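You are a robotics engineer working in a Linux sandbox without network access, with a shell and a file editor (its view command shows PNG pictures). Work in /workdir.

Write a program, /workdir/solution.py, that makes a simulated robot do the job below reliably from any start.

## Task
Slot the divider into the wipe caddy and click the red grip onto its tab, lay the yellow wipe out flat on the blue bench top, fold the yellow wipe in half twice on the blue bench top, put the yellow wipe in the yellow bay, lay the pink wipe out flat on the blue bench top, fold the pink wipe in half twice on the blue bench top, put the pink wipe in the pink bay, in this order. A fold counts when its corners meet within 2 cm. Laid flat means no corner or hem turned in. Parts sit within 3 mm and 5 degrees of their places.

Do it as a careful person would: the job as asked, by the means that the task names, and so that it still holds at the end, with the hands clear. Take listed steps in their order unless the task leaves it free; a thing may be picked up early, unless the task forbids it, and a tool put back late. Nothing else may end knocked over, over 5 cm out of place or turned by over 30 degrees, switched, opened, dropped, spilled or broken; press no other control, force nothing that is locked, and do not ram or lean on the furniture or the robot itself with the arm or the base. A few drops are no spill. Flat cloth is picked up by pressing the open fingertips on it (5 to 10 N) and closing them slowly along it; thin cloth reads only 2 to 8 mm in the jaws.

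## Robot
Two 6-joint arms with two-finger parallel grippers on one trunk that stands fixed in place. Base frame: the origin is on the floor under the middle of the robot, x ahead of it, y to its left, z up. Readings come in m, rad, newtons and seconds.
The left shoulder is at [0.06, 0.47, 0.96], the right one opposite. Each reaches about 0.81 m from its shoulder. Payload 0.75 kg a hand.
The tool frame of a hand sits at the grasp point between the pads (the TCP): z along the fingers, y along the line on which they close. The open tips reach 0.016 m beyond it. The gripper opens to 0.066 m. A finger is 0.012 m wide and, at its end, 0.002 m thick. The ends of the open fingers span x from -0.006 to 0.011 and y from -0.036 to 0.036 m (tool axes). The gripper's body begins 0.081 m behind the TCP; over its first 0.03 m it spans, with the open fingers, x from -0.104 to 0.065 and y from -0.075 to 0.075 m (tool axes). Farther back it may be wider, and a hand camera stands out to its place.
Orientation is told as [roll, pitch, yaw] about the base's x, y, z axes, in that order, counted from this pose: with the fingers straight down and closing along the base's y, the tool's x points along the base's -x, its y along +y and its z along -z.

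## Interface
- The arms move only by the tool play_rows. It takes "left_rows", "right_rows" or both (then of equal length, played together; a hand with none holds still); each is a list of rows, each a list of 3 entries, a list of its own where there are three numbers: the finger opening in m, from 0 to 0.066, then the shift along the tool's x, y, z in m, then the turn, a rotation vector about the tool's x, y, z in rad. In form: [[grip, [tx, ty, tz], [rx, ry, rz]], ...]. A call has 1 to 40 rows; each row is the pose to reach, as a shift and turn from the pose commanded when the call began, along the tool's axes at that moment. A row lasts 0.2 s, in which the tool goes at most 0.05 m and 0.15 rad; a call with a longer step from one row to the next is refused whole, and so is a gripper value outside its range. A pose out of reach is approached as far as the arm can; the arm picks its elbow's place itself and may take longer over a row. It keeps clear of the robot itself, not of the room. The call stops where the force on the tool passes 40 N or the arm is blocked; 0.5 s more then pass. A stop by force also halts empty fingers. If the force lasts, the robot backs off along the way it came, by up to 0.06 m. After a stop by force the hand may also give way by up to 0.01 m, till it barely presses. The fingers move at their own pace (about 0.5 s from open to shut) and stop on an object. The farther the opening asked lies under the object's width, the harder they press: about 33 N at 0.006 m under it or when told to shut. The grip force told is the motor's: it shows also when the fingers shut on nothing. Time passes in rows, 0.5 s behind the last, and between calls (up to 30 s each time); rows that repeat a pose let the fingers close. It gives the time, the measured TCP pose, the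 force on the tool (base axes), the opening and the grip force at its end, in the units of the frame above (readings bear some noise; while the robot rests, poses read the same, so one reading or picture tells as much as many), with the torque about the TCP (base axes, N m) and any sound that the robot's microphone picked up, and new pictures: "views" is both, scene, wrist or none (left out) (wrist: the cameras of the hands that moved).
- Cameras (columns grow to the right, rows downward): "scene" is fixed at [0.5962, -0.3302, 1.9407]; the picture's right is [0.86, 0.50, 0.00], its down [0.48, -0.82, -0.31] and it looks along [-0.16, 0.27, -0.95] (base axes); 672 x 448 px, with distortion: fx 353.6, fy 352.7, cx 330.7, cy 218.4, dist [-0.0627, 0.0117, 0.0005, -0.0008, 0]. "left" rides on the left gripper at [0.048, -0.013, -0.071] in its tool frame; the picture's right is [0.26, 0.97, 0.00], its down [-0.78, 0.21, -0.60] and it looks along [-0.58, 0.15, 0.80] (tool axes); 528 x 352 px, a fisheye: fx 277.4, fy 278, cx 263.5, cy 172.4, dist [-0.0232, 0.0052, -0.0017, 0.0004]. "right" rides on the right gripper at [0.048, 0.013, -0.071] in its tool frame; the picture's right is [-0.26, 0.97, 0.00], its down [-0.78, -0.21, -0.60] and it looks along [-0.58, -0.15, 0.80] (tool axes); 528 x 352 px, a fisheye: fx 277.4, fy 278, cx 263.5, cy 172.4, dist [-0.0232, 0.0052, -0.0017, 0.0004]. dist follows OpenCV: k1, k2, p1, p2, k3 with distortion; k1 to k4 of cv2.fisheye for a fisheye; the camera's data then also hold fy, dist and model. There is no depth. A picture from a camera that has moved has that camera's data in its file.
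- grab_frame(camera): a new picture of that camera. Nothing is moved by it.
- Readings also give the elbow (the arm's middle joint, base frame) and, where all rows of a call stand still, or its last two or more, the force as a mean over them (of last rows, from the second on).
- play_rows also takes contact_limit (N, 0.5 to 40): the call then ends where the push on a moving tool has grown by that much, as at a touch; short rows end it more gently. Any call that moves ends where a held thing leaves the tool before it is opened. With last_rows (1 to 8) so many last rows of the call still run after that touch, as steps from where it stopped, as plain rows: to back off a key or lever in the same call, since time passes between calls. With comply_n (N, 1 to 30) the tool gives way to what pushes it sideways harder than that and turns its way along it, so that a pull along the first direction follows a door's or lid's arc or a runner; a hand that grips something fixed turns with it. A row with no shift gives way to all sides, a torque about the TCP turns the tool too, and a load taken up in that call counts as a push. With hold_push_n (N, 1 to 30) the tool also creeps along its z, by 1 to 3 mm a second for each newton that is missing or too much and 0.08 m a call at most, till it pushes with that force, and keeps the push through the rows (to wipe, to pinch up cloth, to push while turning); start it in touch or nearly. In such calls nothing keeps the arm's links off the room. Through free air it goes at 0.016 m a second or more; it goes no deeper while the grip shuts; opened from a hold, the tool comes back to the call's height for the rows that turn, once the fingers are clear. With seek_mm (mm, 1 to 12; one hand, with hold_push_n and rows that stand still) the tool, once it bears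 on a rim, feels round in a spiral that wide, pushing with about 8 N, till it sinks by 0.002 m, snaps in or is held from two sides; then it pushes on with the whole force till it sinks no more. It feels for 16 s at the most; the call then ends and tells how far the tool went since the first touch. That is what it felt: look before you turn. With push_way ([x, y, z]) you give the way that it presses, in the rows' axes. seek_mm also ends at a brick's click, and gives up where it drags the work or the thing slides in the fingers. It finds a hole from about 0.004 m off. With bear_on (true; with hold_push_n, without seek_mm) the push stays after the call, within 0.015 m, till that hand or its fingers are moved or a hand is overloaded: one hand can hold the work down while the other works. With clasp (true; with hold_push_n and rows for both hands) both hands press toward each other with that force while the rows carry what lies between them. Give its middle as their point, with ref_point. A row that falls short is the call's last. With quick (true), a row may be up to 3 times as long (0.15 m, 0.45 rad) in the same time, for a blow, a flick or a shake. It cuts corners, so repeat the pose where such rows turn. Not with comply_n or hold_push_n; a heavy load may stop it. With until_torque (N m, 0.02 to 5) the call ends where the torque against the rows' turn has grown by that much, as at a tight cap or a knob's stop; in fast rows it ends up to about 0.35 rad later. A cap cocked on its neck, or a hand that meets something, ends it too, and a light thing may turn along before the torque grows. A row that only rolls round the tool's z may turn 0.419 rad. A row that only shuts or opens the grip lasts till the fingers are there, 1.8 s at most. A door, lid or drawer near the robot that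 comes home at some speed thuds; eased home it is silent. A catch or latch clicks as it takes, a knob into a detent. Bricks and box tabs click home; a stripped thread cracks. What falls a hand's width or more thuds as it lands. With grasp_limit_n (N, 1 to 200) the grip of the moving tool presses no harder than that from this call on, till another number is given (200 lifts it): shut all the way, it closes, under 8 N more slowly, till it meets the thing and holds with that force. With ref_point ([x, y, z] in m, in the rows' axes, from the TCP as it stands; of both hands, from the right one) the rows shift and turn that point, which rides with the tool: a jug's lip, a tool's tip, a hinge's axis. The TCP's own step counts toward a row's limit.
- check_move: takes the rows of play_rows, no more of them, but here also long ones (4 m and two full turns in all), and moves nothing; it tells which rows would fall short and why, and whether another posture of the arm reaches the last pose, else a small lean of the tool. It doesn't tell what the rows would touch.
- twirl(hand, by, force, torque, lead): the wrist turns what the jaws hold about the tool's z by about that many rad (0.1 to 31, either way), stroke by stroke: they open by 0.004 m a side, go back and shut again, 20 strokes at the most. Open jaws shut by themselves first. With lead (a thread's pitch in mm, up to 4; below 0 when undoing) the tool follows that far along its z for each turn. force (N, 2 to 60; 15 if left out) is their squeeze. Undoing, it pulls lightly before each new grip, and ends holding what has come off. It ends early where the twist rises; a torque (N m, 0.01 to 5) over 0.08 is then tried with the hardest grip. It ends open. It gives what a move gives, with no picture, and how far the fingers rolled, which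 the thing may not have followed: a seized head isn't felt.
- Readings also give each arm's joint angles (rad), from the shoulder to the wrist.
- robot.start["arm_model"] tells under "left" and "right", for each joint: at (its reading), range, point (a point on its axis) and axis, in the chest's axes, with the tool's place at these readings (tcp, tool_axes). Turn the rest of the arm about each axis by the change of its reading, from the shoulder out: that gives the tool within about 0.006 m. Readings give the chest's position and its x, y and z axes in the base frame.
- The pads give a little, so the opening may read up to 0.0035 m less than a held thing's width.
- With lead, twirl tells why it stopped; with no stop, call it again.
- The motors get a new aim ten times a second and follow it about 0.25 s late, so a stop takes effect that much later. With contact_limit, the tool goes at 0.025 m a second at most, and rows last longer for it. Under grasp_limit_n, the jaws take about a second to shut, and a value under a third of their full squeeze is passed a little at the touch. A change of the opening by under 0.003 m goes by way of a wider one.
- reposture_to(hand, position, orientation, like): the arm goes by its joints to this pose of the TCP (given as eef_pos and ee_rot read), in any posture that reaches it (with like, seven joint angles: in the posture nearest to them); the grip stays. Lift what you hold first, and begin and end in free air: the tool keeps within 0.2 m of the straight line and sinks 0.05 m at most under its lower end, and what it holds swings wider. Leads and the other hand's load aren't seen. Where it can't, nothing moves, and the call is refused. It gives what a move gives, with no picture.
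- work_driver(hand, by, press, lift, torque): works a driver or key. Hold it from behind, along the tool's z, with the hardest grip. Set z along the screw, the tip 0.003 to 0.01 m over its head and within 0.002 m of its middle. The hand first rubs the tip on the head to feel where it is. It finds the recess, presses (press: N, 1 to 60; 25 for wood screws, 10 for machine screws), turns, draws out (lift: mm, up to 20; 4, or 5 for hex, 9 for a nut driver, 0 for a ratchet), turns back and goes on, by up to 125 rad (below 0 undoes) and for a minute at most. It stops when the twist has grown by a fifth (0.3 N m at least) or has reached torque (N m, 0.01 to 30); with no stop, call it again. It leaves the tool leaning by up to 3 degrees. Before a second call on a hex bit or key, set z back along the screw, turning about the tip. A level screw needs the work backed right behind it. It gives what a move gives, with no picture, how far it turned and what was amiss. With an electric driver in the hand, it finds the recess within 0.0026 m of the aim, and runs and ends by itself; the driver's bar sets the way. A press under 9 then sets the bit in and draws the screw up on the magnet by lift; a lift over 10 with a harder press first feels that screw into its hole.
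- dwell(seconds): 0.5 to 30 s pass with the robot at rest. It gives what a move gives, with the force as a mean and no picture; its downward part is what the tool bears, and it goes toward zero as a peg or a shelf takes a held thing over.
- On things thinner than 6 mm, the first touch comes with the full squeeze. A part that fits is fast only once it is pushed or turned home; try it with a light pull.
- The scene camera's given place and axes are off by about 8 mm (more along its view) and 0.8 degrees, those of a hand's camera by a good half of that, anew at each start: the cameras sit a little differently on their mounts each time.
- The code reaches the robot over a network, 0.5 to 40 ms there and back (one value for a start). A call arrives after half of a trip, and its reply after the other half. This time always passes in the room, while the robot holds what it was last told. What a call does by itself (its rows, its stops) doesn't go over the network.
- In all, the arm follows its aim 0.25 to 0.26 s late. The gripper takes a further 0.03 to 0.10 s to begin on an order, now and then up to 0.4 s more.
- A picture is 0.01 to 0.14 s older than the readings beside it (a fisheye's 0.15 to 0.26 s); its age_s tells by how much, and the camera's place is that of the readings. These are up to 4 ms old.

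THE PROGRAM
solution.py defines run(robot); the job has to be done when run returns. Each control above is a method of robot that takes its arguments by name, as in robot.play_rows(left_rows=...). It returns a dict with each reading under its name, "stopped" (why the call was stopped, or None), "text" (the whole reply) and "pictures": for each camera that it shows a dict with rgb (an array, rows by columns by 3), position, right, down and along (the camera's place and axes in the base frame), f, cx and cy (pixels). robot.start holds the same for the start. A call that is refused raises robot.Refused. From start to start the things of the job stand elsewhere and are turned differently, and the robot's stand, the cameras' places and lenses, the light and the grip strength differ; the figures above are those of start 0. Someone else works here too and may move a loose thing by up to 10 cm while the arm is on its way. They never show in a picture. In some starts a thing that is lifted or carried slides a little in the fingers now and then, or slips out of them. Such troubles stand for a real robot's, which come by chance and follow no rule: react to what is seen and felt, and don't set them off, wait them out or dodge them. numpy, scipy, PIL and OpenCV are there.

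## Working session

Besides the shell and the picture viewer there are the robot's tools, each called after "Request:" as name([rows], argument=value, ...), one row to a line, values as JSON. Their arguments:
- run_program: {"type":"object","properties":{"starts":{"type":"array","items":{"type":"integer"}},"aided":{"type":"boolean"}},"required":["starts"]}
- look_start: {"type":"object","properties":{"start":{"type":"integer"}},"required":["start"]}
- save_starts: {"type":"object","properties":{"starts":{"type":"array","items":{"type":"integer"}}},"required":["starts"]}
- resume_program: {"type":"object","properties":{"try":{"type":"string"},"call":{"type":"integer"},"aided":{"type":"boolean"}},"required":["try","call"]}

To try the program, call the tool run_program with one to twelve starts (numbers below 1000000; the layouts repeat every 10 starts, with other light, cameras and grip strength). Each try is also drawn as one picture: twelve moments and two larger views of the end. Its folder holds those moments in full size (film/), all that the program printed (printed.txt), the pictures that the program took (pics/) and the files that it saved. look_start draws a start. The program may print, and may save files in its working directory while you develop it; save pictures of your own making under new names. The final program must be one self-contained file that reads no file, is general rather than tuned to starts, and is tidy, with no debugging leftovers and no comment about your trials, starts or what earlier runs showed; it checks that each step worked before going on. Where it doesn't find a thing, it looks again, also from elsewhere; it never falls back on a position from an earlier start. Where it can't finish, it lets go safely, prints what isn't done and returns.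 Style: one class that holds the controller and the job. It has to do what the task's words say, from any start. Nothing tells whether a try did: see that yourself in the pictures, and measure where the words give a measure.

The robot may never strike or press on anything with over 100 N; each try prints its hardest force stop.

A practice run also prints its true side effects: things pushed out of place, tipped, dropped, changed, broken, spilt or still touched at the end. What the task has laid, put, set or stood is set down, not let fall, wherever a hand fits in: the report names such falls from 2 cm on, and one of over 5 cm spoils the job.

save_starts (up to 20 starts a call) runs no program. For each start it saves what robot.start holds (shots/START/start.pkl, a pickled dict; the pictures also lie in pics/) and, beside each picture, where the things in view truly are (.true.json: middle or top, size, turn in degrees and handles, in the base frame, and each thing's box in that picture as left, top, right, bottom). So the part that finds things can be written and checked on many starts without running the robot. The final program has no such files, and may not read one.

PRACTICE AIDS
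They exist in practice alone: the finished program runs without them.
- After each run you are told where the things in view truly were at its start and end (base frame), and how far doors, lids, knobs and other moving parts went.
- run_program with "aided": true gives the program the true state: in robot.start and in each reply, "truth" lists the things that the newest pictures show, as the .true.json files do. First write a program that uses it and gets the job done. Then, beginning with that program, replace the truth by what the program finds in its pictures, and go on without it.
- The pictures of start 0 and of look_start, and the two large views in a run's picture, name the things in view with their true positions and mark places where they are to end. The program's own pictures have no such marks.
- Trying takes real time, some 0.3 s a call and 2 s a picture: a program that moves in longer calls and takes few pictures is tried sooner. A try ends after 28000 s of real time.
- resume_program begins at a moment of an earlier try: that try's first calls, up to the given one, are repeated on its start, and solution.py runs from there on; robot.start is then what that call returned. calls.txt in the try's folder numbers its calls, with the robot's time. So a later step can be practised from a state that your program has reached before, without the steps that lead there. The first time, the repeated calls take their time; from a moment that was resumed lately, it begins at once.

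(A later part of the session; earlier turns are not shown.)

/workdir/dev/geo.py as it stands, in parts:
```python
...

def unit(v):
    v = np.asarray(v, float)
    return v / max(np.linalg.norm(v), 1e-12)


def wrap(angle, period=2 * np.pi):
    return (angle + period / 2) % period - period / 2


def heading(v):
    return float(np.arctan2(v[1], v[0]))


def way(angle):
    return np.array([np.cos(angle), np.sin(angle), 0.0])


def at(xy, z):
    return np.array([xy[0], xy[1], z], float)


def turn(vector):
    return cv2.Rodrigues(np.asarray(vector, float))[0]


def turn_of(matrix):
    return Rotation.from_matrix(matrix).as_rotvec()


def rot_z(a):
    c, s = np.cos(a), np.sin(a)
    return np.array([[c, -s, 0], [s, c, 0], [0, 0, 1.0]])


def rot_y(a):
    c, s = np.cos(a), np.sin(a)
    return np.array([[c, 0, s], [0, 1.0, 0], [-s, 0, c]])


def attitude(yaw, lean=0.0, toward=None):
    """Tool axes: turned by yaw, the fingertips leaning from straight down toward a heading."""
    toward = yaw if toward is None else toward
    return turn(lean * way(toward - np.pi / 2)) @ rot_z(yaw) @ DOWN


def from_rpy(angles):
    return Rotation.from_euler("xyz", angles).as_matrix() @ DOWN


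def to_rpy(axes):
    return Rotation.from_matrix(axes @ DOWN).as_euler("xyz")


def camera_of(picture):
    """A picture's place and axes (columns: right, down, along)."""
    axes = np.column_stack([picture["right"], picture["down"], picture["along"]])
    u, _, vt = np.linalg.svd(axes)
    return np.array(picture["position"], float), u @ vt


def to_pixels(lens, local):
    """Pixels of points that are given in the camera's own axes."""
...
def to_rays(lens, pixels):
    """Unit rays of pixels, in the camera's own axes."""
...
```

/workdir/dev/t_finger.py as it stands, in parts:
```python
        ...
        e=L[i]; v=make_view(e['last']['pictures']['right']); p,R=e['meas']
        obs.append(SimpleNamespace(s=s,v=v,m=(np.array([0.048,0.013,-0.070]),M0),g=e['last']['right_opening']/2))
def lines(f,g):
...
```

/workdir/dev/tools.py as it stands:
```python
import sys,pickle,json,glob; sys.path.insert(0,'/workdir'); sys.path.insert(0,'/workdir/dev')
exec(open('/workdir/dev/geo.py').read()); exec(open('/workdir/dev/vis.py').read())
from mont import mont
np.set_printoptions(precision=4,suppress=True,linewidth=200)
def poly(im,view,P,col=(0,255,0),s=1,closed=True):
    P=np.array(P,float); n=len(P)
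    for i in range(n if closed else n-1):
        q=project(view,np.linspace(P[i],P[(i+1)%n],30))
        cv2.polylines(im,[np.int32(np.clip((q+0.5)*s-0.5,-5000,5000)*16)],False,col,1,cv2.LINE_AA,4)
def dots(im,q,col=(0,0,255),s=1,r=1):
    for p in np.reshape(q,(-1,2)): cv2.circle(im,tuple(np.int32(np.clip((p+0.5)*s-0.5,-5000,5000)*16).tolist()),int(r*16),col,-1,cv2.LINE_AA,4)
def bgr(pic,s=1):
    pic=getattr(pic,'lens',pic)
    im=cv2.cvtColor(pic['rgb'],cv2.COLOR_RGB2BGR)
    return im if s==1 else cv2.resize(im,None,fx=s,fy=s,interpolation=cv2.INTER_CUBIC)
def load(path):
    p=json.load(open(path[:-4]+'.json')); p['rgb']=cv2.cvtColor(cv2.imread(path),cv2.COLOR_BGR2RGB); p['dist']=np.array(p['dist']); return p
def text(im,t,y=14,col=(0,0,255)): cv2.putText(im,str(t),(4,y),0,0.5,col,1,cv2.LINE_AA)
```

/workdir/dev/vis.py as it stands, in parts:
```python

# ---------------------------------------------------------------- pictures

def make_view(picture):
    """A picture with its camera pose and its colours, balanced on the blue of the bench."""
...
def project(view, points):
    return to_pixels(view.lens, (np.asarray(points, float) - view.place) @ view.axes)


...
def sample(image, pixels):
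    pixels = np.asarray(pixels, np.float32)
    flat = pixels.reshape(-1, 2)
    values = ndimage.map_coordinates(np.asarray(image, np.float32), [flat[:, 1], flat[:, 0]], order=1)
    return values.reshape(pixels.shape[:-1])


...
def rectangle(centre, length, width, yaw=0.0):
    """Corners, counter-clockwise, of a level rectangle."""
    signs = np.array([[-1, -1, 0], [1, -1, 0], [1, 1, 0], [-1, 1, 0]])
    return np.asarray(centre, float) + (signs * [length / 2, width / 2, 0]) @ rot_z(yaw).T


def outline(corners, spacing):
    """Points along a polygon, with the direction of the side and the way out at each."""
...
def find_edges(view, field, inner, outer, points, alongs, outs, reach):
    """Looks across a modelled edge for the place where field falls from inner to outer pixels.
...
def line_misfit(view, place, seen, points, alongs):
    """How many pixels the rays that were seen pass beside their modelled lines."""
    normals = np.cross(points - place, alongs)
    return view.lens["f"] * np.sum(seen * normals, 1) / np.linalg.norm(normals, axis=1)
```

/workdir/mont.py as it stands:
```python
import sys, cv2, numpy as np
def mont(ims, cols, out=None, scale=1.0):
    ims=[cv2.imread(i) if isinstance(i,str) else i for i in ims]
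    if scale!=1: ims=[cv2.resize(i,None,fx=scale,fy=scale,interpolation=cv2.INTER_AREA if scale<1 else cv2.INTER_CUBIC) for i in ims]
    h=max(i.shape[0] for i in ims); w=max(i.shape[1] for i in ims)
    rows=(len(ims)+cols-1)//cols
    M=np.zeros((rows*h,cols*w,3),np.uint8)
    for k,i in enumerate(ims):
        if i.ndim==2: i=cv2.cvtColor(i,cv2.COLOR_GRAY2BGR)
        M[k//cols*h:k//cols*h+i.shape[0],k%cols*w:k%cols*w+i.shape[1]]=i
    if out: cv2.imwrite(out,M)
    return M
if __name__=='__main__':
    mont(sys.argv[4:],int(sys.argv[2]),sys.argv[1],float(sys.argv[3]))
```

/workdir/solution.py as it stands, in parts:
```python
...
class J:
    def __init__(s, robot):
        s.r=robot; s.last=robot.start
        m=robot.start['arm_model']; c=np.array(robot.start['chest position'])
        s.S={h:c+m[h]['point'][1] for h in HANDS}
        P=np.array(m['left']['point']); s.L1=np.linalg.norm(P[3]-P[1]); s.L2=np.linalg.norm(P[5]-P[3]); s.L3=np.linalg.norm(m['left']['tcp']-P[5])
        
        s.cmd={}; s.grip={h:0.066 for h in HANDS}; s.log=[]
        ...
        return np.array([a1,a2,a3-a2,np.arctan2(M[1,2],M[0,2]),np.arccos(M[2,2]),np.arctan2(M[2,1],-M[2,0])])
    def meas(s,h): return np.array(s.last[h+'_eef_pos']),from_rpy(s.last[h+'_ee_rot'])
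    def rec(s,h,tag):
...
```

```bash
cd /workdir; cat > dev/const.py <<'E'
"""Fits a divider and its grip into a wipe caddy, then spreads, folds and stows two wipes.

The arms first calibrate themselves on the bench and the caddy. From then on all poses are
true poses in the base frame, in metres and radians.
"""
from types import SimpleNamespace

import cv2
import numpy as np
from scipy import ndimage
from scipy.optimize import least_squares
from scipy.spatial.transform import Rotation

HANDS = ("left", "right")
UP = np.array([0.0, 0.0, 1.0])
DOWN = np.diag([-1.0, 1.0, -1.0])

# The arms. Joints: base, shoulder, elbow, forearm roll, wrist, tool roll.
REACH_MARGIN = 0.006
SAG = np.array([0.0, 0.015, 0.010, 0.0, 0.001, 0.0])
STICTION = np.array([0.003, 0.009, 0.008, 0.0015, 0.002, 0.004])
OPEN = 0.066
TIP = 0.016
# Straight edges of a finger (tool axes, y from its pad): one end, the other end, the way out.
FINGER_EDGES = np.array([[[-0.0021, 0.0, TIP], [-0.0146, 0.0034, -0.019], [-1, -1, 0]],
                         [[0.0075, 0.0, TIP], [-0.0021, 0.0, TIP], [0, -1, 1]],
                         [[0.0075, 0.0022, TIP], [0.0116, 0.0108, -0.004], [1, 1, 0]]])

# The things. The caddy's own x runs from the yellow bay to the pink one.
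BENCH_Z = 0.74
BENCH_SIZE = (0.59, 1.29)
CADDY_SIZE = (0.40, 0.20)
CADDY_FLOOR = BENCH_Z + 0.004
CADDY_RIM = BENCH_Z + 0.04
LABEL_SIZE = (0.05, 0.13)
LABEL_X = {"yellow": -0.07, "pink": 0.13}
BAY_X = {"yellow": -0.10, "pink": 0.10}

# The level map onto which pictures are drawn: its corner, its cells and their size.
MAP_CORNER = np.array([0.05, -0.80])
MAP_SHAPE = (450, 850)
CELL = 0.002


class Trouble(Exception):
    """A step could not be done."""
E
python3 - <<'E'
s=open('/workdir/dev/geo.py').read()
s='\n\n# ---------------------------------------------------------------- geometry\n\n'+s[s.index('def unit'):]
open('/workdir/dev/geo.py','w').write(s)
s=open('/workdir/dev/tools.py').read()
s=s.replace("exec(open('/workdir/dev/geo.py').read())","exec(open('/workdir/dev/const.py').read()); exec(open('/workdir/dev/geo.py').read())")
open('/workdir/dev/tools.py','w').write(s)
E
cat >> dev/vis.py <<'E'


def map_points(cells, z=BENCH_Z):
    """Base points of map cells (row, column)."""
    xy = MAP_CORNER + np.asarray(cells, float) * CELL
    return np.concatenate([xy, np.full(xy.shape[:-1] + (1,), z)], -1)


def map_cells(points):
    return (np.asarray(points, float)[..., :2] - MAP_CORNER) / CELL


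def map_at(image, points):
    return sample(image, map_cells(points)[..., ::-1])


def to_map(view, image, z=BENCH_Z):
    """An image of the view as it lies on the level z, seen from straight above."""
    pixels = project(view, map_points(np.moveaxis(np.indices(MAP_SHAPE), 0, -1), z)).astype(np.float32)
    drawn = cv2.remap(np.asarray(image, np.float32), pixels, None, cv2.INTER_LINEAR)
    return drawn > 0.5 if image.dtype == bool else drawn


def map_polygon(corners):
    mask = np.zeros(MAP_SHAPE, np.uint8)
    cv2.fillPoly(mask, [np.int32(np.round(map_cells(corners)[:, ::-1]))], 1)
    return mask > 0


def blobs(mask, least):
    """The connected parts of a mask that have at least so many cells, the largest first."""
    _, labels, stats, _ = cv2.connectedComponentsWithStats(np.uint8(mask))
    sizes = stats[1:, cv2.CC_STAT_AREA]
    return [labels == k + 1 for k in np.argsort(-sizes) if sizes[k] >= least]


def disc(radius):
    return cv2.getStructuringElement(cv2.MORPH_ELLIPSE, (2 * radius + 1, 2 * radius + 1))


def grown(mask, radius):
    return cv2.dilate(np.uint8(mask), disc(radius)) > 0


def shrunk(mask, radius):
    return cv2.erode(np.uint8(mask), disc(radius)) > 0


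def box_of(points):
    """Middle, length, width and heading of the smallest level rectangle round the points."""
    middle, (a, b), angle = cv2.minAreaRect(np.float32(points[:, :2] * 1000))
    yaw = np.radians(angle) + (0 if a >= b else np.pi / 2)
    return at(np.array(middle) / 1000, points[:, 2].mean()), max(a, b) / 1000, min(a, b) / 1000, wrap(yaw, np.pi)


def pale_of(view, least=100):
    return (view.light > least) & ~view.blue & ~view.yellow & ~view.pink & ~view.red


# ---------------------------------------------------------------- the bench and the caddy

def find_caddy(view):
    """The caddy's x, y and heading from its two labels, or None."""
    pale = to_map(view, pale_of(view), CADDY_FLOOR)
    labels = {}
    for colour in LABEL_X:
        labels[colour] = []
        for blob in blobs(shrunk(grown(to_map(view, getattr(view, colour), CADDY_FLOOR), 4), 4), 700):
            middle, length, width, _ = box_of(map_points(np.argwhere(blob)))
            if abs(length - LABEL_SIZE[1]) < 0.02 and abs(width - LABEL_SIZE[0]) < 0.015 \
                    and pale[grown(blob, 6) & ~grown(blob, 3)].mean() > 0.7:
                labels[colour].append(middle)
    for yellow in labels["yellow"]:
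        for pink in labels["pink"]:
            if abs(np.linalg.norm(pink - yellow) - (LABEL_X["pink"] - LABEL_X["yellow"])) < 0.015:
                return np.r_[(yellow - LABEL_X["yellow"] * unit(pink - yellow))[:2], heading(pink - yellow)]
    return None


def find_bench(view):
    """The bench top's x, y and heading: the rectangle that covers the blue best."""
    blue = to_map(view, view.blue)
    score = np.float32(np.where(blue, 1.0, -0.3) * to_map(view, np.ones_like(view.blue)))
    size = tuple(int(round(side / CELL)) for side in BENCH_SIZE[::-1])
    pivot = np.argwhere(blobs(blue, 1)[0]).mean(0)[::-1]
    best = None
    for yaw in np.radians(np.arange(-20, 21, 1.0)):
        warp = cv2.getRotationMatrix2D(tuple(pivot), -np.degrees(yaw), 1.0)
        cover = cv2.boxFilter(cv2.warpAffine(score, warp, score.shape[::-1]), -1, size, borderType=cv2.BORDER_CONSTANT)
        _, top, _, where = cv2.minMaxLoc(cover)
        if best is None or top > best[0]:
            best = top, (cv2.invertAffineTransform(warp) @ [*where, 1])[::-1], yaw
    return np.r_[map_points(best[1])[:2], best[2]]


def placed(pose, points):
    """Points of a thing's own frame in the base frame; pose is x, y and heading."""
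    return np.asarray(points, float) @ rot_z(pose[2]).T + at(pose, 0)


def furniture_edges(view, caddy, bench, reach, bench_too=True):
    """Edges of the labels, the caddy's rim and the bench in a view.

    Gives the rays (camera axes), their model lines (own frames) and which belong to the caddy."""
    r, g, b = np.moveaxis(view.rgb, 2, 0)
    pale = pale_of(view)
    groups = [(g - b, view.yellow, pale, True, rectangle([LABEL_X["yellow"], 0, CADDY_FLOOR], *LABEL_SIZE), 0.007),
              (r - g, view.pink, pale, True, rectangle([LABEL_X["pink"], 0, CADDY_FLOOR], *LABEL_SIZE), 0.007),
              (r - b, pale, view.blue, True, rectangle([0, 0, CADDY_RIM], *CADDY_SIZE), 0.012),
              (b - r, view.blue, pale_of(view, 70), False, rectangle([0, 0, BENCH_Z], *BENCH_SIZE), 0.02)]
    parts = []
    for k, (field, inner, outer, on_caddy, corners, spacing) in enumerate(groups if bench_too else groups[:3]):
        pose = caddy if on_caddy else bench
        own, own_alongs, own_outs = outline(corners, spacing)
        points, alongs, outs = placed(pose, own), own_alongs @ rot_z(pose[2]).T, own_outs @ rot_z(pose[2]).T
        found, pixels = find_edges(view, field, inner, outer, points, alongs, outs, reach)
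        skyline = (np.sum((points - view.place) * outs, 1)[found] > 0.01) | (k < 2)
        found, pixels = found[skyline], pixels[skyline]
        parts.append((to_rays(view.lens, pixels), own[found], own_alongs[found], np.full(len(found), on_caddy)))
    return [np.concatenate(part) for part in zip(*parts)]


def furniture_misfit(view, place, axes, caddy, bench, edges):
    seen, own, own_alongs, on_caddy = edges
    points = np.where(on_caddy[:, None], placed(caddy, own), placed(bench, own))
    alongs = np.where(on_caddy[:, None], own_alongs @ rot_z(caddy[2]).T, own_alongs @ rot_z(bench[2]).T)
    return line_misfit(view, place, seen @ axes.T, points, alongs)


def best_turn(view, caddy, bench):
    """The small turn of a camera under which the bench and the labels show their colours best."""
    probes = []
    for mask, pose, corners, step in (
            (view.yellow, caddy, rectangle([LABEL_X["yellow"], 0, CADDY_FLOOR], *LABEL_SIZE), 0.006),
            (view.pink, caddy, rectangle([LABEL_X["pink"], 0, CADDY_FLOOR], *LABEL_SIZE), 0.006),
            (view.blue, bench, rectangle([0, 0, BENCH_Z], *BENCH_SIZE), 0.025)):
        points, _, outs = outline(corners, 2 * step)
        soft = cv2.GaussianBlur(np.float32(mask), (0, 0), 2)
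        probes += [(soft, placed(pose, points + side * step * outs) - view.place, -side) for side in (-1, 1)]

    def score(vector):
        axes = view.axes @ turn(vector)
        return sum(sign * sample(soft, to_pixels(view.lens, points @ axes)).sum() for soft, points, sign in probes)

    best = np.zeros(3)
    for step, count in ((0.025, 4), (0.01, 2)):
        steps = np.arange(-count, count + 1) * step
        best = max((best + [a, b, c] for a in steps for b in steps for c in steps), key=score)
    return turn(best)


def finger_edges(view, mount, reach):
    """Edges of the fully open fingers: the rays (camera axes) and their model lines (tool axes)."""
    lines = []
    for side in (-1, 1):
        for a, b, out in FINGER_EDGES * [1, side, 1]:
            for t in np.linspace(0.12, 0.88, 8):
                lines.append((a + (b - a) * t + [0, side * OPEN / 2, 0], unit(b - a), unit(out)))
    points, alongs, outs = np.moveaxis(np.array(lines), 1, 0)
    in_hand = SimpleNamespace(lens=view.lens, light=view.light, place=mount[0], axes=mount[1])
    found, pixels = find_edges(in_hand, -view.light, view.light < 85, view.light > 95, points, alongs, outs, reach)
    return to_rays(view.lens, pixels), points[found], alongs[found]
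E
cat > dev/core.py <<'E'


class WipeJob:
    """The controller of both arms, and the job."""

    def __init__(self, robot):
        self.robot = robot
        self.reply = start = robot.start
        points = {hand: np.array(start["arm_model"][hand]["point"]) for hand in HANDS}
        self.shoulder = {hand: start["chest position"] + points[hand][1] for hand in HANDS}
        chain = np.vstack([points["left"][[1, 3, 5]], start["arm_model"]["left"]["tcp"]])
        self.links = np.linalg.norm(np.diff(chain, axis=0), axis=1)
        self.offset = {hand: np.zeros(6) for hand in HANDS}
        self.lag = {hand: SAG.copy() for hand in HANDS}
        self.goal = {hand: self.read_joints(hand) for hand in HANDS}
        self.grip = {hand: OPEN for hand in HANDS}
        self.mount = {}
        for hand in HANDS:
            position, axes = self.read_pose(hand)
            place, camera = camera_of(start["pictures"][hand])
            self.mount[hand] = axes.T @ (place - position), axes.T @ camera
        self.scene_pose = camera_of(start["pictures"]["scene"])
        self.caddy = self.bench = None

    # ------------------------------------------------------------ kinematics

    def joints(self, hand, position, axes):
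        """Joint angles for a tool pose; a pose out of reach gives the nearest that is not."""
        upper, fore, tool = self.links
        wrist = position - tool * axes[:, 2] - self.shoulder[hand]
        span = min(np.linalg.norm(wrist), upper + fore - 0.003)
        slope = np.arctan2(np.hypot(wrist[0], wrist[1]), wrist[2])
        lift = slope - np.arccos((upper ** 2 + span ** 2 - fore ** 2) / (2 * upper * span))
        forearm = slope + np.arccos((fore ** 2 + span ** 2 - upper ** 2) / (2 * fore * span))
        m = (rot_z(heading(wrist)) @ rot_y(forearm)).T @ axes
        return np.array([heading(wrist), lift, forearm - lift, np.arctan2(m[1, 2], m[0, 2]),
                         np.arccos(np.clip(m[2, 2], -1, 1)), np.arctan2(m[2, 1], -m[2, 0])])

    def forward(self, hand, q):
        upper, fore, tool = self.links
        forearm = rot_z(q[0]) @ rot_y(q[1] + q[2])
        axes = forearm @ rot_z(q[3]) @ rot_y(q[4]) @ rot_z(q[5])
        elbow = self.shoulder[hand] + upper * (rot_z(q[0]) @ rot_y(q[1]))[:, 2]
        return elbow + fore * forearm[:, 2] + tool * axes[:, 2], axes

    def reaches(self, hand, position, axes, margin=REACH_MARGIN):
        span = np.linalg.norm(position - self.links[2] * axes[:, 2] - self.shoulder[hand])
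        if not 0.14 < span < self.links[0] + self.links[1] - margin:
            return False
        q = self.joints(hand, position, axes)
        return q[1] < 1.38 and abs(q[3]) < 1.7 and 0.22 < q[4] < 2.05 and abs(q[5]) < 2.9

    def read_pose(self, hand):
        return np.array(self.reply[hand + "_eef_pos"]), from_rpy(self.reply[hand + "_ee_rot"])

    def read_joints(self, hand):
        return self.joints(hand, *self.read_pose(hand))

    def pose(self, hand):
        """Where the tool truly is."""
        return self.forward(hand, self.read_joints(hand) + self.offset[hand])

    def target(self, hand):
        """Where the tool was last sent."""
        return self.forward(hand, self.goal[hand])

    def aim(self, hand):
        """The pose that the robot holds as commanded."""
        return self.forward(hand, self.goal[hand] - self.offset[hand] - self.lag[hand])

    def opening(self, hand):
        return self.reply[hand + "_opening"]

    def bearing(self, hand, point):
        return heading(point - self.shoulder[hand])

    # ------------------------------------------------------------ moving

    def lag_for(self, lag, motion):
        """The lag of the soft joints after they have been driven the given way."""
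        low, high = SAG - STICTION, SAG + STICTION
        return np.where(motion > 0.0007, np.clip(lag, low - 0.012, low),
                        np.where(motion < -0.0007, np.clip(lag, high, high + 0.012), lag))

    def play(self, paths, grips=None, hold=0, **options):
        """Runs the hands through equally long lists of joint angles. Gives why it stopped, or None."""
        count = len(next(iter(paths.values())))
        openings = {hand: np.broadcast_to((grips or {}).get(hand, self.grip[hand]), count) for hand in paths}
        order = list(range(count)) + [count - 1] * hold
        for first in range(0, len(order), 40):
            states = {}
            for hand, path in paths.items():
                origin, axes = self.aim(hand)
                goal, lag = self.goal[hand], self.lag[hand]
                rows, states[hand] = [], [(goal, lag, origin)]
                for k in order[first:first + 40]:
                    goal, lag = path[k], self.lag_for(lag, path[k] - goal)
                    position, turned = self.forward(hand, goal - self.offset[hand] - lag)
                    rows.append([float(openings[hand][k]), (axes.T @ (position - origin)).tolist(),
                                 turn_of(axes.T @ turned).tolist()])
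                    states[hand].append((goal, lag, position))
                options[hand + "_rows"] = rows
            self.reply = self.robot.play_rows(**options)
            stopped = self.reply["stopped"]
            for hand in paths:
                self.grip[hand] = options[hand + "_rows"][-1][0]
                self.goal[hand], self.lag[hand] = states[hand][-1][:2]
                if stopped:
                    self.take_up_stop(hand, states[hand])
            if stopped:
                return stopped
        return None

    def take_up_stop(self, hand, states):
        """After a stop the command lies on the rows' way, as far along as the tool got."""
        goals, lags, positions = (np.array(column) for column in zip(*states))
        steps = np.linspace(0, len(states) - 1, 20 * len(states))

        def between(values, step):
            return np.stack([np.interp(step, np.arange(len(values)), column) for column in values.T], -1)

        nearest = steps[np.argmin(np.linalg.norm(between(positions, steps) - self.read_pose(hand)[0], axis=1))]
        self.goal[hand], self.lag[hand] = between(goals, nearest), between(lags, nearest)

    def glide(self, routes, speed=0.17, **options):
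        """Moves the hands together along straight lines through equally long lists of poses."""
        poses = {hand: [self.target(hand)] + list(route) for hand, route in routes.items()}
        paths = {hand: [] for hand in routes}
        for leg in range(len(next(iter(routes.values())))):
            legs = {hand: (p[leg], p[leg + 1][0] - p[leg][0], turn_of(p[leg][1].T @ p[leg + 1][1]))
                    for hand, p in poses.items()}
            count = int(np.ceil(max(max(np.linalg.norm(shift) / (0.2 * speed), np.linalg.norm(spin) / 0.11, 1)
                                    for _, shift, spin in legs.values()) - 0.01))
            for hand, ((position, axes), shift, spin) in legs.items():
                paths[hand] += [self.joints(hand, position + shift * t, axes @ turn(spin * t))
                                for t in np.arange(1, count + 1) / count]
        return self.play(paths, **options)

    def move(self, hand, position, axes=None, grip=None, **options):
        axes = self.target(hand)[1] if axes is None else axes
        grips = None if grip is None else {hand: grip}
        return self.glide({hand: [(np.asarray(position, float), axes)]}, grips=grips, **options)

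    def shift(self, hand, by, **options):
        return self.move(hand, self.target(hand)[0] + by, **options)

    def swing(self, poses, floor=None, **options):
        """Moves the hands to their poses by their joints, dipping no lower than floor on the way."""
        ends = {hand: self.joints(hand, *pose) for hand, pose in poses.items()}
        for count in range(1, 80):
            paths, fits = {}, True
            for hand, end in ends.items():
                way_there = [self.forward(hand, q) for q in np.linspace(self.goal[hand], end, count + 1)]
                lowest = min(way_there[0][0][2], way_there[-1][0][2]) if floor is None else floor
                way_there[1:-1] = [(at(p, max(p[2], lowest)), axes) for p, axes in way_there[1:-1]]
                fits &= all(np.linalg.norm(b[0] - a[0]) < 0.036 and np.trace(a[1].T @ b[1]) > 1 + 2 * np.cos(0.12)
                            for a, b in zip(way_there, way_there[1:]))
                paths[hand] = [self.joints(hand, *pose) for pose in way_there[1:]]
            if fits:
                break
        return self.play(paths, **options)

    def set_grip(self, grips, rows=1, hold=0, **options):
        """Takes the fingers evenly to these openings, over so many rows."""
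        return self.play({hand: [self.goal[hand]] * rows for hand in grips}, hold=hold, grips={
            hand: np.linspace(self.grip[hand], end, rows + 1)[1:] for hand, end in grips.items()}, **options)

    def settle(self, hands, within=0.0007, tries=4):
        """Works the soft joints, in free air, until the tools are where they were sent."""
        for _ in range(tries):
            paths = {}
            for hand in hands:
                (position, axes), (wanted, wanted_axes) = self.pose(hand), self.target(hand)
                if np.linalg.norm(position - wanted) + 0.1 * np.linalg.norm(turn_of(axes.T @ wanted_axes)) < 2 * within:
                    continue
                error = self.goal[hand] - self.offset[hand] - self.read_joints(hand)
                lag = self.lag[hand] - np.clip(error, -0.04, 0.04)
                lag = np.where(error > 0, np.minimum(lag, SAG - STICTION - error * 0), np.maximum(lag, SAG + STICTION))
                lag = np.where(np.abs(error) > within * np.array([1.2, 1.2, 1.5, 2.5, 2.5, 4]), lag, self.lag[hand])
                self.goal[hand], paths[hand] = self.goal[hand], lag
            if not paths:
                return
            self.trim(paths)

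    def trim(self, lags):
        rows = {}
        for hand, lag in lags.items():
            origin, axes = self.aim(hand)
            self.lag[hand] = lag
            position, turned = self.aim(hand)
            rows[hand + "_rows"] = [[self.grip[hand], (axes.T @ (position - origin)).tolist(),
                                     turn_of(axes.T @ turned).tolist()]] * 2
        self.reply = self.robot.play_rows(**rows)

    def anchor(self, hand):
        """Makes the robot's command equal to the tracked one again; only in free air."""
        position, axes = self.aim(hand)
        try:
            self.reply = self.robot.reposture_to(hand=hand, position=position.tolist(), orientation=to_rpy(axes).tolist())
        except self.robot.Refused:
            self.goal[hand] = self.read_joints(hand) + self.offset[hand]

    def park_pose(self, hand):
        side = 1 if hand == "left" else -1
        return self.shoulder[hand] + [0.19, 0.08 * side, 0.08], attitude(0.4 * side)

    def park(self, hands=HANDS):
        self.swing({hand: self.park_pose(hand) for hand in hands})

    # ------------------------------------------------------------ looking

    def look(self, camera):
        """A new view with the calibrated pose of its camera; a hand should have come to rest."""
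        view = make_view(self.robot.grab_frame(camera=camera)["pictures"][camera])
        if camera == "scene":
            view.place, view.axes = self.scene_pose
        else:
            view.joints = self.read_joints(camera)
            view.place, view.axes = self.camera_pose(camera, view.joints, self.offset[camera], self.mount[camera])
        return view

    def camera_pose(self, hand, q, offset, mount):
        position, axes = self.forward(hand, q + offset)
        return position + axes @ mount[0], axes @ mount[1]

    def survey(self):
        """Finds the bench and the caddy in the scene picture."""
        for _ in range(3):
            self.park()
            view = self.look("scene")
            self.caddy = find_caddy(view)
            if self.caddy is not None:
                self.bench = find_bench(view)
                return view
            self.reply = self.robot.dwell(seconds=2)
        raise Trouble("the caddy was not found")

    def calibration_poses(self, hand):
        """Varied poses from which a hand sees the labels and the edges of the bench."""
        if hand == "right":
            spots = [(-0.10, 0.0, 0.21, 0.0, 0.0), (-0.02, -0.08, 0.15, 1.3, 0.0), (-0.14, -0.04, 0.12, 0.3, 0.3),
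                     (-0.03, 0.08, 0.15, -1.3, 0.1), (-0.10, 0.22, 0.17, -0.7, 0.5)]
        else:
            spots = [(-0.10, 0.25, 0.21, -0.9, 0.2), (-0.13, 0.16, 0.14, -0.4, 0.5), (0.02, 0.30, 0.15, -1.7, 0.3),
                     (-0.12, 0.42, 0.24, -1.1, 0.0)]
        for x, y, height, yaw, lean in spots:
            position = placed(self.caddy, [x, y, BENCH_Z + height])
            for more in np.arange(0, 0.8, 0.05):
                axes = attitude(self.caddy[2] + yaw, lean + more, self.bearing(hand, position))
                if self.reaches(hand, position, axes, 0.02):
                    yield position, axes
                    break

    def calibrate(self, scene):
        """Fits the joint offsets, the cameras' mounts and the furniture's place to pictures of it."""
        first = dict(self.mount), self.scene_pose, np.r_[self.caddy, self.bench]
        arm_spread = [0.03, 0.012, 0.012, 0.08, 0.04, 0.06] + [0.004] * 3 + [0.008] * 3
        spread = np.array(arm_spread * 2 + [0.008] * 3 + [0.012] * 3 + [0.05] * 6)
        shots = [("scene", scene)]

        def unpack(x):
            arms = {hand: (part[:6], (first[0][hand][0] + part[6:9], turn(part[9:]) @ first[0][hand][1]))
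                    for hand, part in zip(HANDS, (x[:12], x[12:24]))}
            return arms, (first[1][0] + x[24:27], turn(x[27:30]) @ first[1][1]), first[2] + x[30:]

        def misfit(x, scale):
            arms, scene_pose, furniture = unpack(x)
            errors = []
            for camera, view in shots:
                pose = scene_pose if camera == "scene" else self.camera_pose(camera, view.joints, *arms[camera])
                errors.append(furniture_misfit(view, *pose, furniture[:3], furniture[3:], view.edges)
                              * (3 if camera == "scene" else 1))
                if camera != "scene":
                    (place, axes), (seen, points, alongs) = arms[camera][1], view.fingers
                    errors.append(line_misfit(view, place, seen @ axes.T, points, alongs))
            errors = np.concatenate(errors) / scale
            return np.r_[0.3 * np.sign(errors) * np.sqrt(np.log1p(errors ** 2)), x / spread]

        def refit(x, views, rounds):
            for reach, scale in rounds:
                for camera, view in views:
                    view.edges = furniture_edges(view, self.caddy, self.bench, reach)
                    if camera != "scene":
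                        view.fingers = finger_edges(view, self.mount[camera], 18 if reach > 10 else reach)
                x = least_squares(misfit, x, args=(scale,), x_scale=spread, max_nfev=6).x
                arms, self.scene_pose, furniture = unpack(x)
                self.caddy, self.bench = furniture[:3], furniture[3:]
                for hand in HANDS:
                    self.goal[hand] = self.goal[hand] + arms[hand][0] - self.offset[hand]
                    self.offset[hand], self.mount[hand] = arms[hand]
                for camera, view in shots:
                    view.place, view.axes = self.scene_pose if camera == "scene" \
                        else self.camera_pose(camera, view.joints, *arms[camera])
            return x

        x = refit(np.zeros(36), shots, ((6, 6), (3, 2)))
        for hand in HANDS[::-1]:
            for pose in self.calibration_poses(hand):
                self.swing({hand: pose}, hold=2)
                view = self.look(hand)
                view.axes = view.axes @ best_turn(view, self.caddy, self.bench)
                shots.append((hand, view))
                x = refit(x, shots[-1:], ((14, 4), (5, 1.5)))
            self.park([hand])
        refit(x, shots, ((5, 1.5), (3, 1.0)))
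        return shots
E
cat > dev/harness.py <<'E'


# ================================================================ development harness
import os, pickle, time, json
np.set_printoptions(precision=4, suppress=True, linewidth=220)


class Spy:
    def __init__(self, robot):
        self._r, self.start, self.Refused, self.n, self.truth, self.t = robot, robot.start, robot.Refused, 0, {}, 0
        self.f = open('log.txt', 'w'); self.job = None; self.t0 = time.time()
        self.note(robot.start)

    def note(self, reply):
        for t in reply.get('truth') or []:
            self.truth[t['name']] = t
        self.t = reply.get('time', self.t)

    def __getattr__(self, name):
        def call(**kw):
            reply = getattr(self._r, name)(**kw)
            self.n += 1
            self.note(reply)
            if reply.get('stopped'):
                log('STOP', reply['stopped'])
            extra = [l for l in reply['text'].split('\n') if not l.startswith(('time', 'left', 'right', 'chest', 'taken', 'stopped'))]
            if extra: log('TEXT', extra)
            return reply
        return call


def log(*a):
    print('[%d %.0fs %.0fr]' % (SPY.n, SPY.t, time.time() - SPY.t0), *a, file=SPY.f, flush=True)


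def checkpoint(job, name):
    state = {k: v for k, v in job.__dict__.items() if k not in ('robot', 'reply') and not callable(v)}
    pickle.dump((SPY.n, state), open('ck_%d.pkl' % SPY.n, 'wb'))
    log('CHECKPOINT', name)


def restore(robot, cls):
    """On a resumed try, takes the state from the checkpoint whose readings match."""
    import glob
    job = cls.__new__(cls)
    for f in sorted(glob.glob('/workdir/runs/*/ckr_*.pkl'), key=os.path.getmtime, reverse=True):
        pass
    return job


def keep(name, thing):
    os.makedirs('dbg', exist_ok=True)
    pickle.dump(thing, open('dbg/%03d_%s.pkl' % (SPY.n, name), 'wb'))


def start_job(robot, cls):
    global SPY
    SPY = Spy(robot)
    if 'arm_model' in robot.start and robot.start['time'] < 0.01:
        job = cls(SPY)
    else:
        job = cls.__new__(cls)
        n, state = pickle.load(open(open('/workdir/resume.txt').read().strip(), 'rb'))
        job.__dict__.update(state); job.robot, job.reply = SPY, robot.start; SPY.n = n
    look = job.look
    def logged_look(camera):
        view = look(camera)
        keep(camera, dict(lens=view.lens, place=view.place, axes=view.axes, truth=dict(SPY.truth), caddy=job.caddy, bench=job.bench,
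                          pose={h: job.pose(h) for h in HANDS}, opening={h: job.opening(h) for h in HANDS}))
        return view
    job.look = logged_look
    return job
E
cat > dev/exp3.py <<'E'


def run(robot):
    job = start_job(robot, WipeJob)
    for h in HANDS: job.anchor(h)
    scene = job.survey(); log(job.caddy, job.bench)
    c0 = time.process_time()
    shots = job.calibrate(scene); log('cpu', time.process_time() - c0)
    T = SPY.truth['blue bench top']['top']
    print('caddy err', 1000 * (job.caddy - [T[0] - 0.055, T[1] - 0.3, 0]), 'bench', 1000 * (job.bench - [T[0], T[1], 0]))
    for h in HANDS: log(h, 1000 * job.offset[h], 1000 * job.mount[h][0])
    for c, v in shots:
        e = furniture_misfit(v, v.place, v.axes, job.caddy, job.bench, v.edges)
        log(c, len(e), np.percentile(abs(e), [50, 90]).round(2), len(v.fingers[0]) if c != 'scene' else '')
    checkpoint(job, 'calibrated')
    h = 'right'; rng = np.random.default_rng(1)
    for k in range(5):
        p = placed(job.caddy, [rng.uniform(-0.05, 0.03), rng.uniform(-0.05, 0.05), rng.uniform(0.84, 0.9)])
        if k == 0: job.swing({h: (p, attitude(1.57))})
        else: job.move(h, p, speed=0.08)
        out = []
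        for i in range(5):
            out.append((1000 * (job.pose(h)[0] - p)).round(1).tolist() + [round(1000 * turn_of(job.pose(h)[1] @ attitude(1.57).T)[2])])
            job.settle([h], tries=1)
        log(out); job.look(h)
E
cat > build.sh <<'E'
#!/bin/bash
cd /workdir/dev; cat const.py geo.py vis.py "$@" > ../solution.py; python3 -c "import ast;ast.parse(open('/workdir/solution.py').read())"
E
chmod +x build.sh; ./build.sh core.py harness.py exp3.py
python3 - <<'E'
import sys,time; sys.path.insert(0,'/workdir/dev')
from tools import *
for s in range(40):
    v=make_view(pickle.load(open(f'shots/{s}/start.pkl','rb'))['pictures']['scene'])
    T={t['name']:t for t in json.load(open(f'shots/{s}/pics/000_scene.true.json'))['things']}['blue bench top']['top']
    t=time.time(); c=find_caddy(v); b=find_bench(v)
    print(s,None if c is None else (1000*(c-[T[0]-0.055,T[1]-0.3,0])).round(),(1000*(b-[T[0],T[1],0])).round(),end=' | ' if s%3<2 else '\n')
print(time.time()-t)
E
```

```text
0 [  1.  -4. -10.] [  8.  -4. -17.] | 1 [ -9. -38.   0.] [ -8. -40. -17.] | 2 [-14.  -1.   0.] [-16.  -2.   0.]
3 [-17. -21.  15.] [-16. -22.   0.] | 4 None [ 14. -18.   0.] | 5 [-11.  -1.  10.] [-14.   2.   0.]
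6 [13. 11. 10.] [10. 28.  0.] | 7 [-3. -5.  5.] [  6. -12.   0.] | 8 [ -6. -11.   5.] [  0. -12.   0.]
9 [  4. -16.   0.] [  2. -22.   0.] | 10 [ 23. -28. -20.] [ 36. -20.   0.] | 11 [-17.  -2.  -5.] [-14.  -4.   0.]
12 [ 4. -2.  0.] [ 6. -4.  0.] | 13 [-4.  5.  5.] [2. 4. 0.] | 14 [ 5. -5.  5.] [12. -8. 17.]
15 [ -3. -13.  16.] [ -6. -20.  17.] | 16 [ 6.  2. -0.] [ 6. -0.  0.] | 17 [13. -2. 10.] [14. -2.  0.]
18 [ -1. -11.   5.] [10.  2.  0.] | 19 [  7.  -9. -15.] [ 10. -20. -17.] | 20 [ 1.  5. 10.] [0. 4. 0.]
21 [ 6. -7.  5.] [ 10. -10.   0.] | 22 [  6. -10.   0.] [ 12. -14.   0.] | 23 [-24.  -3. -10.] [-22.  -6.   0.]
24 None [  0. -34.   0.] | 25 [ 8. 11.  6.] [ 2. 12. 17.] | 26 [  8. -13.   5.] [  6. -18.  17.]
27 [-10.   6.  -5.] [-8.  6.  0.] | 28 [ 9.  5. -5.] [10.  4.  0.] | 29 [-3. 16.  0.] [-4. 16.  0.]
30 [-4.  7.  5.] [-2.  6.  0.] | 31 None [-10.   4.  17.] | 32 [-2.  9. -8.] [0. 8. 0.]
33 [10.  4. 15.] [14.  6.  0.] | 34 [-9. 10. -5.] [-4. 16.  0.] | 35 [-7.  4.  0.] [-6.  4.  0.]
36 [-10.  -7. -14.] [ -6. -14. -17.] | 37 [ -9. -12. -15.] [  2. -16. -17.] | 38 [11.  9. -5.] [ 16.  14. -17.]
39 [ 9.  3. -5.] [12. -0.  0.] | 0.25081372261047363
```

```bash
cd /workdir; ls; ls dev runs | head -60; cat build.sh; wc -l dev/*.py
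```

```text
build.sh
dev
mont.py
pics
runs
shots
solution.py
start0
v
dev:
base.py
const.py
core.py
exp1.py
exp2.py
exp3.py
geo.py
harness.py
t_cam.py
t_err.py
t_err2.py
t_err3.py
t_err4.py
t_finger.py
t_lag.py
tools.py
vis.py

runs:
002_start1
003_start1
004_start13
005_start0
005_start13
005_start5
005_start6
007_start0
007_start13
007_start5
007_start6
#!/bin/bash
cd /workdir/dev; cat const.py geo.py vis.py "$@" > ../solution.py; python3 -c "import ast;ast.parse(open('/workdir/solution.py').read())"
   31 dev/base.py
   46 dev/const.py
  306 dev/core.py
   56 dev/exp1.py
   50 dev/exp2.py
   25 dev/exp3.py
  104 dev/geo.py
   72 dev/harness.py
   38 dev/t_cam.py
   12 dev/t_err.py
   28 dev/t_err2.py
   20 dev/t_err3.py
   27 dev/t_err4.py
   39 dev/t_finger.py
   20 dev/t_lag.py
   18 dev/tools.py
  257 dev/vis.py
 1149 total
```

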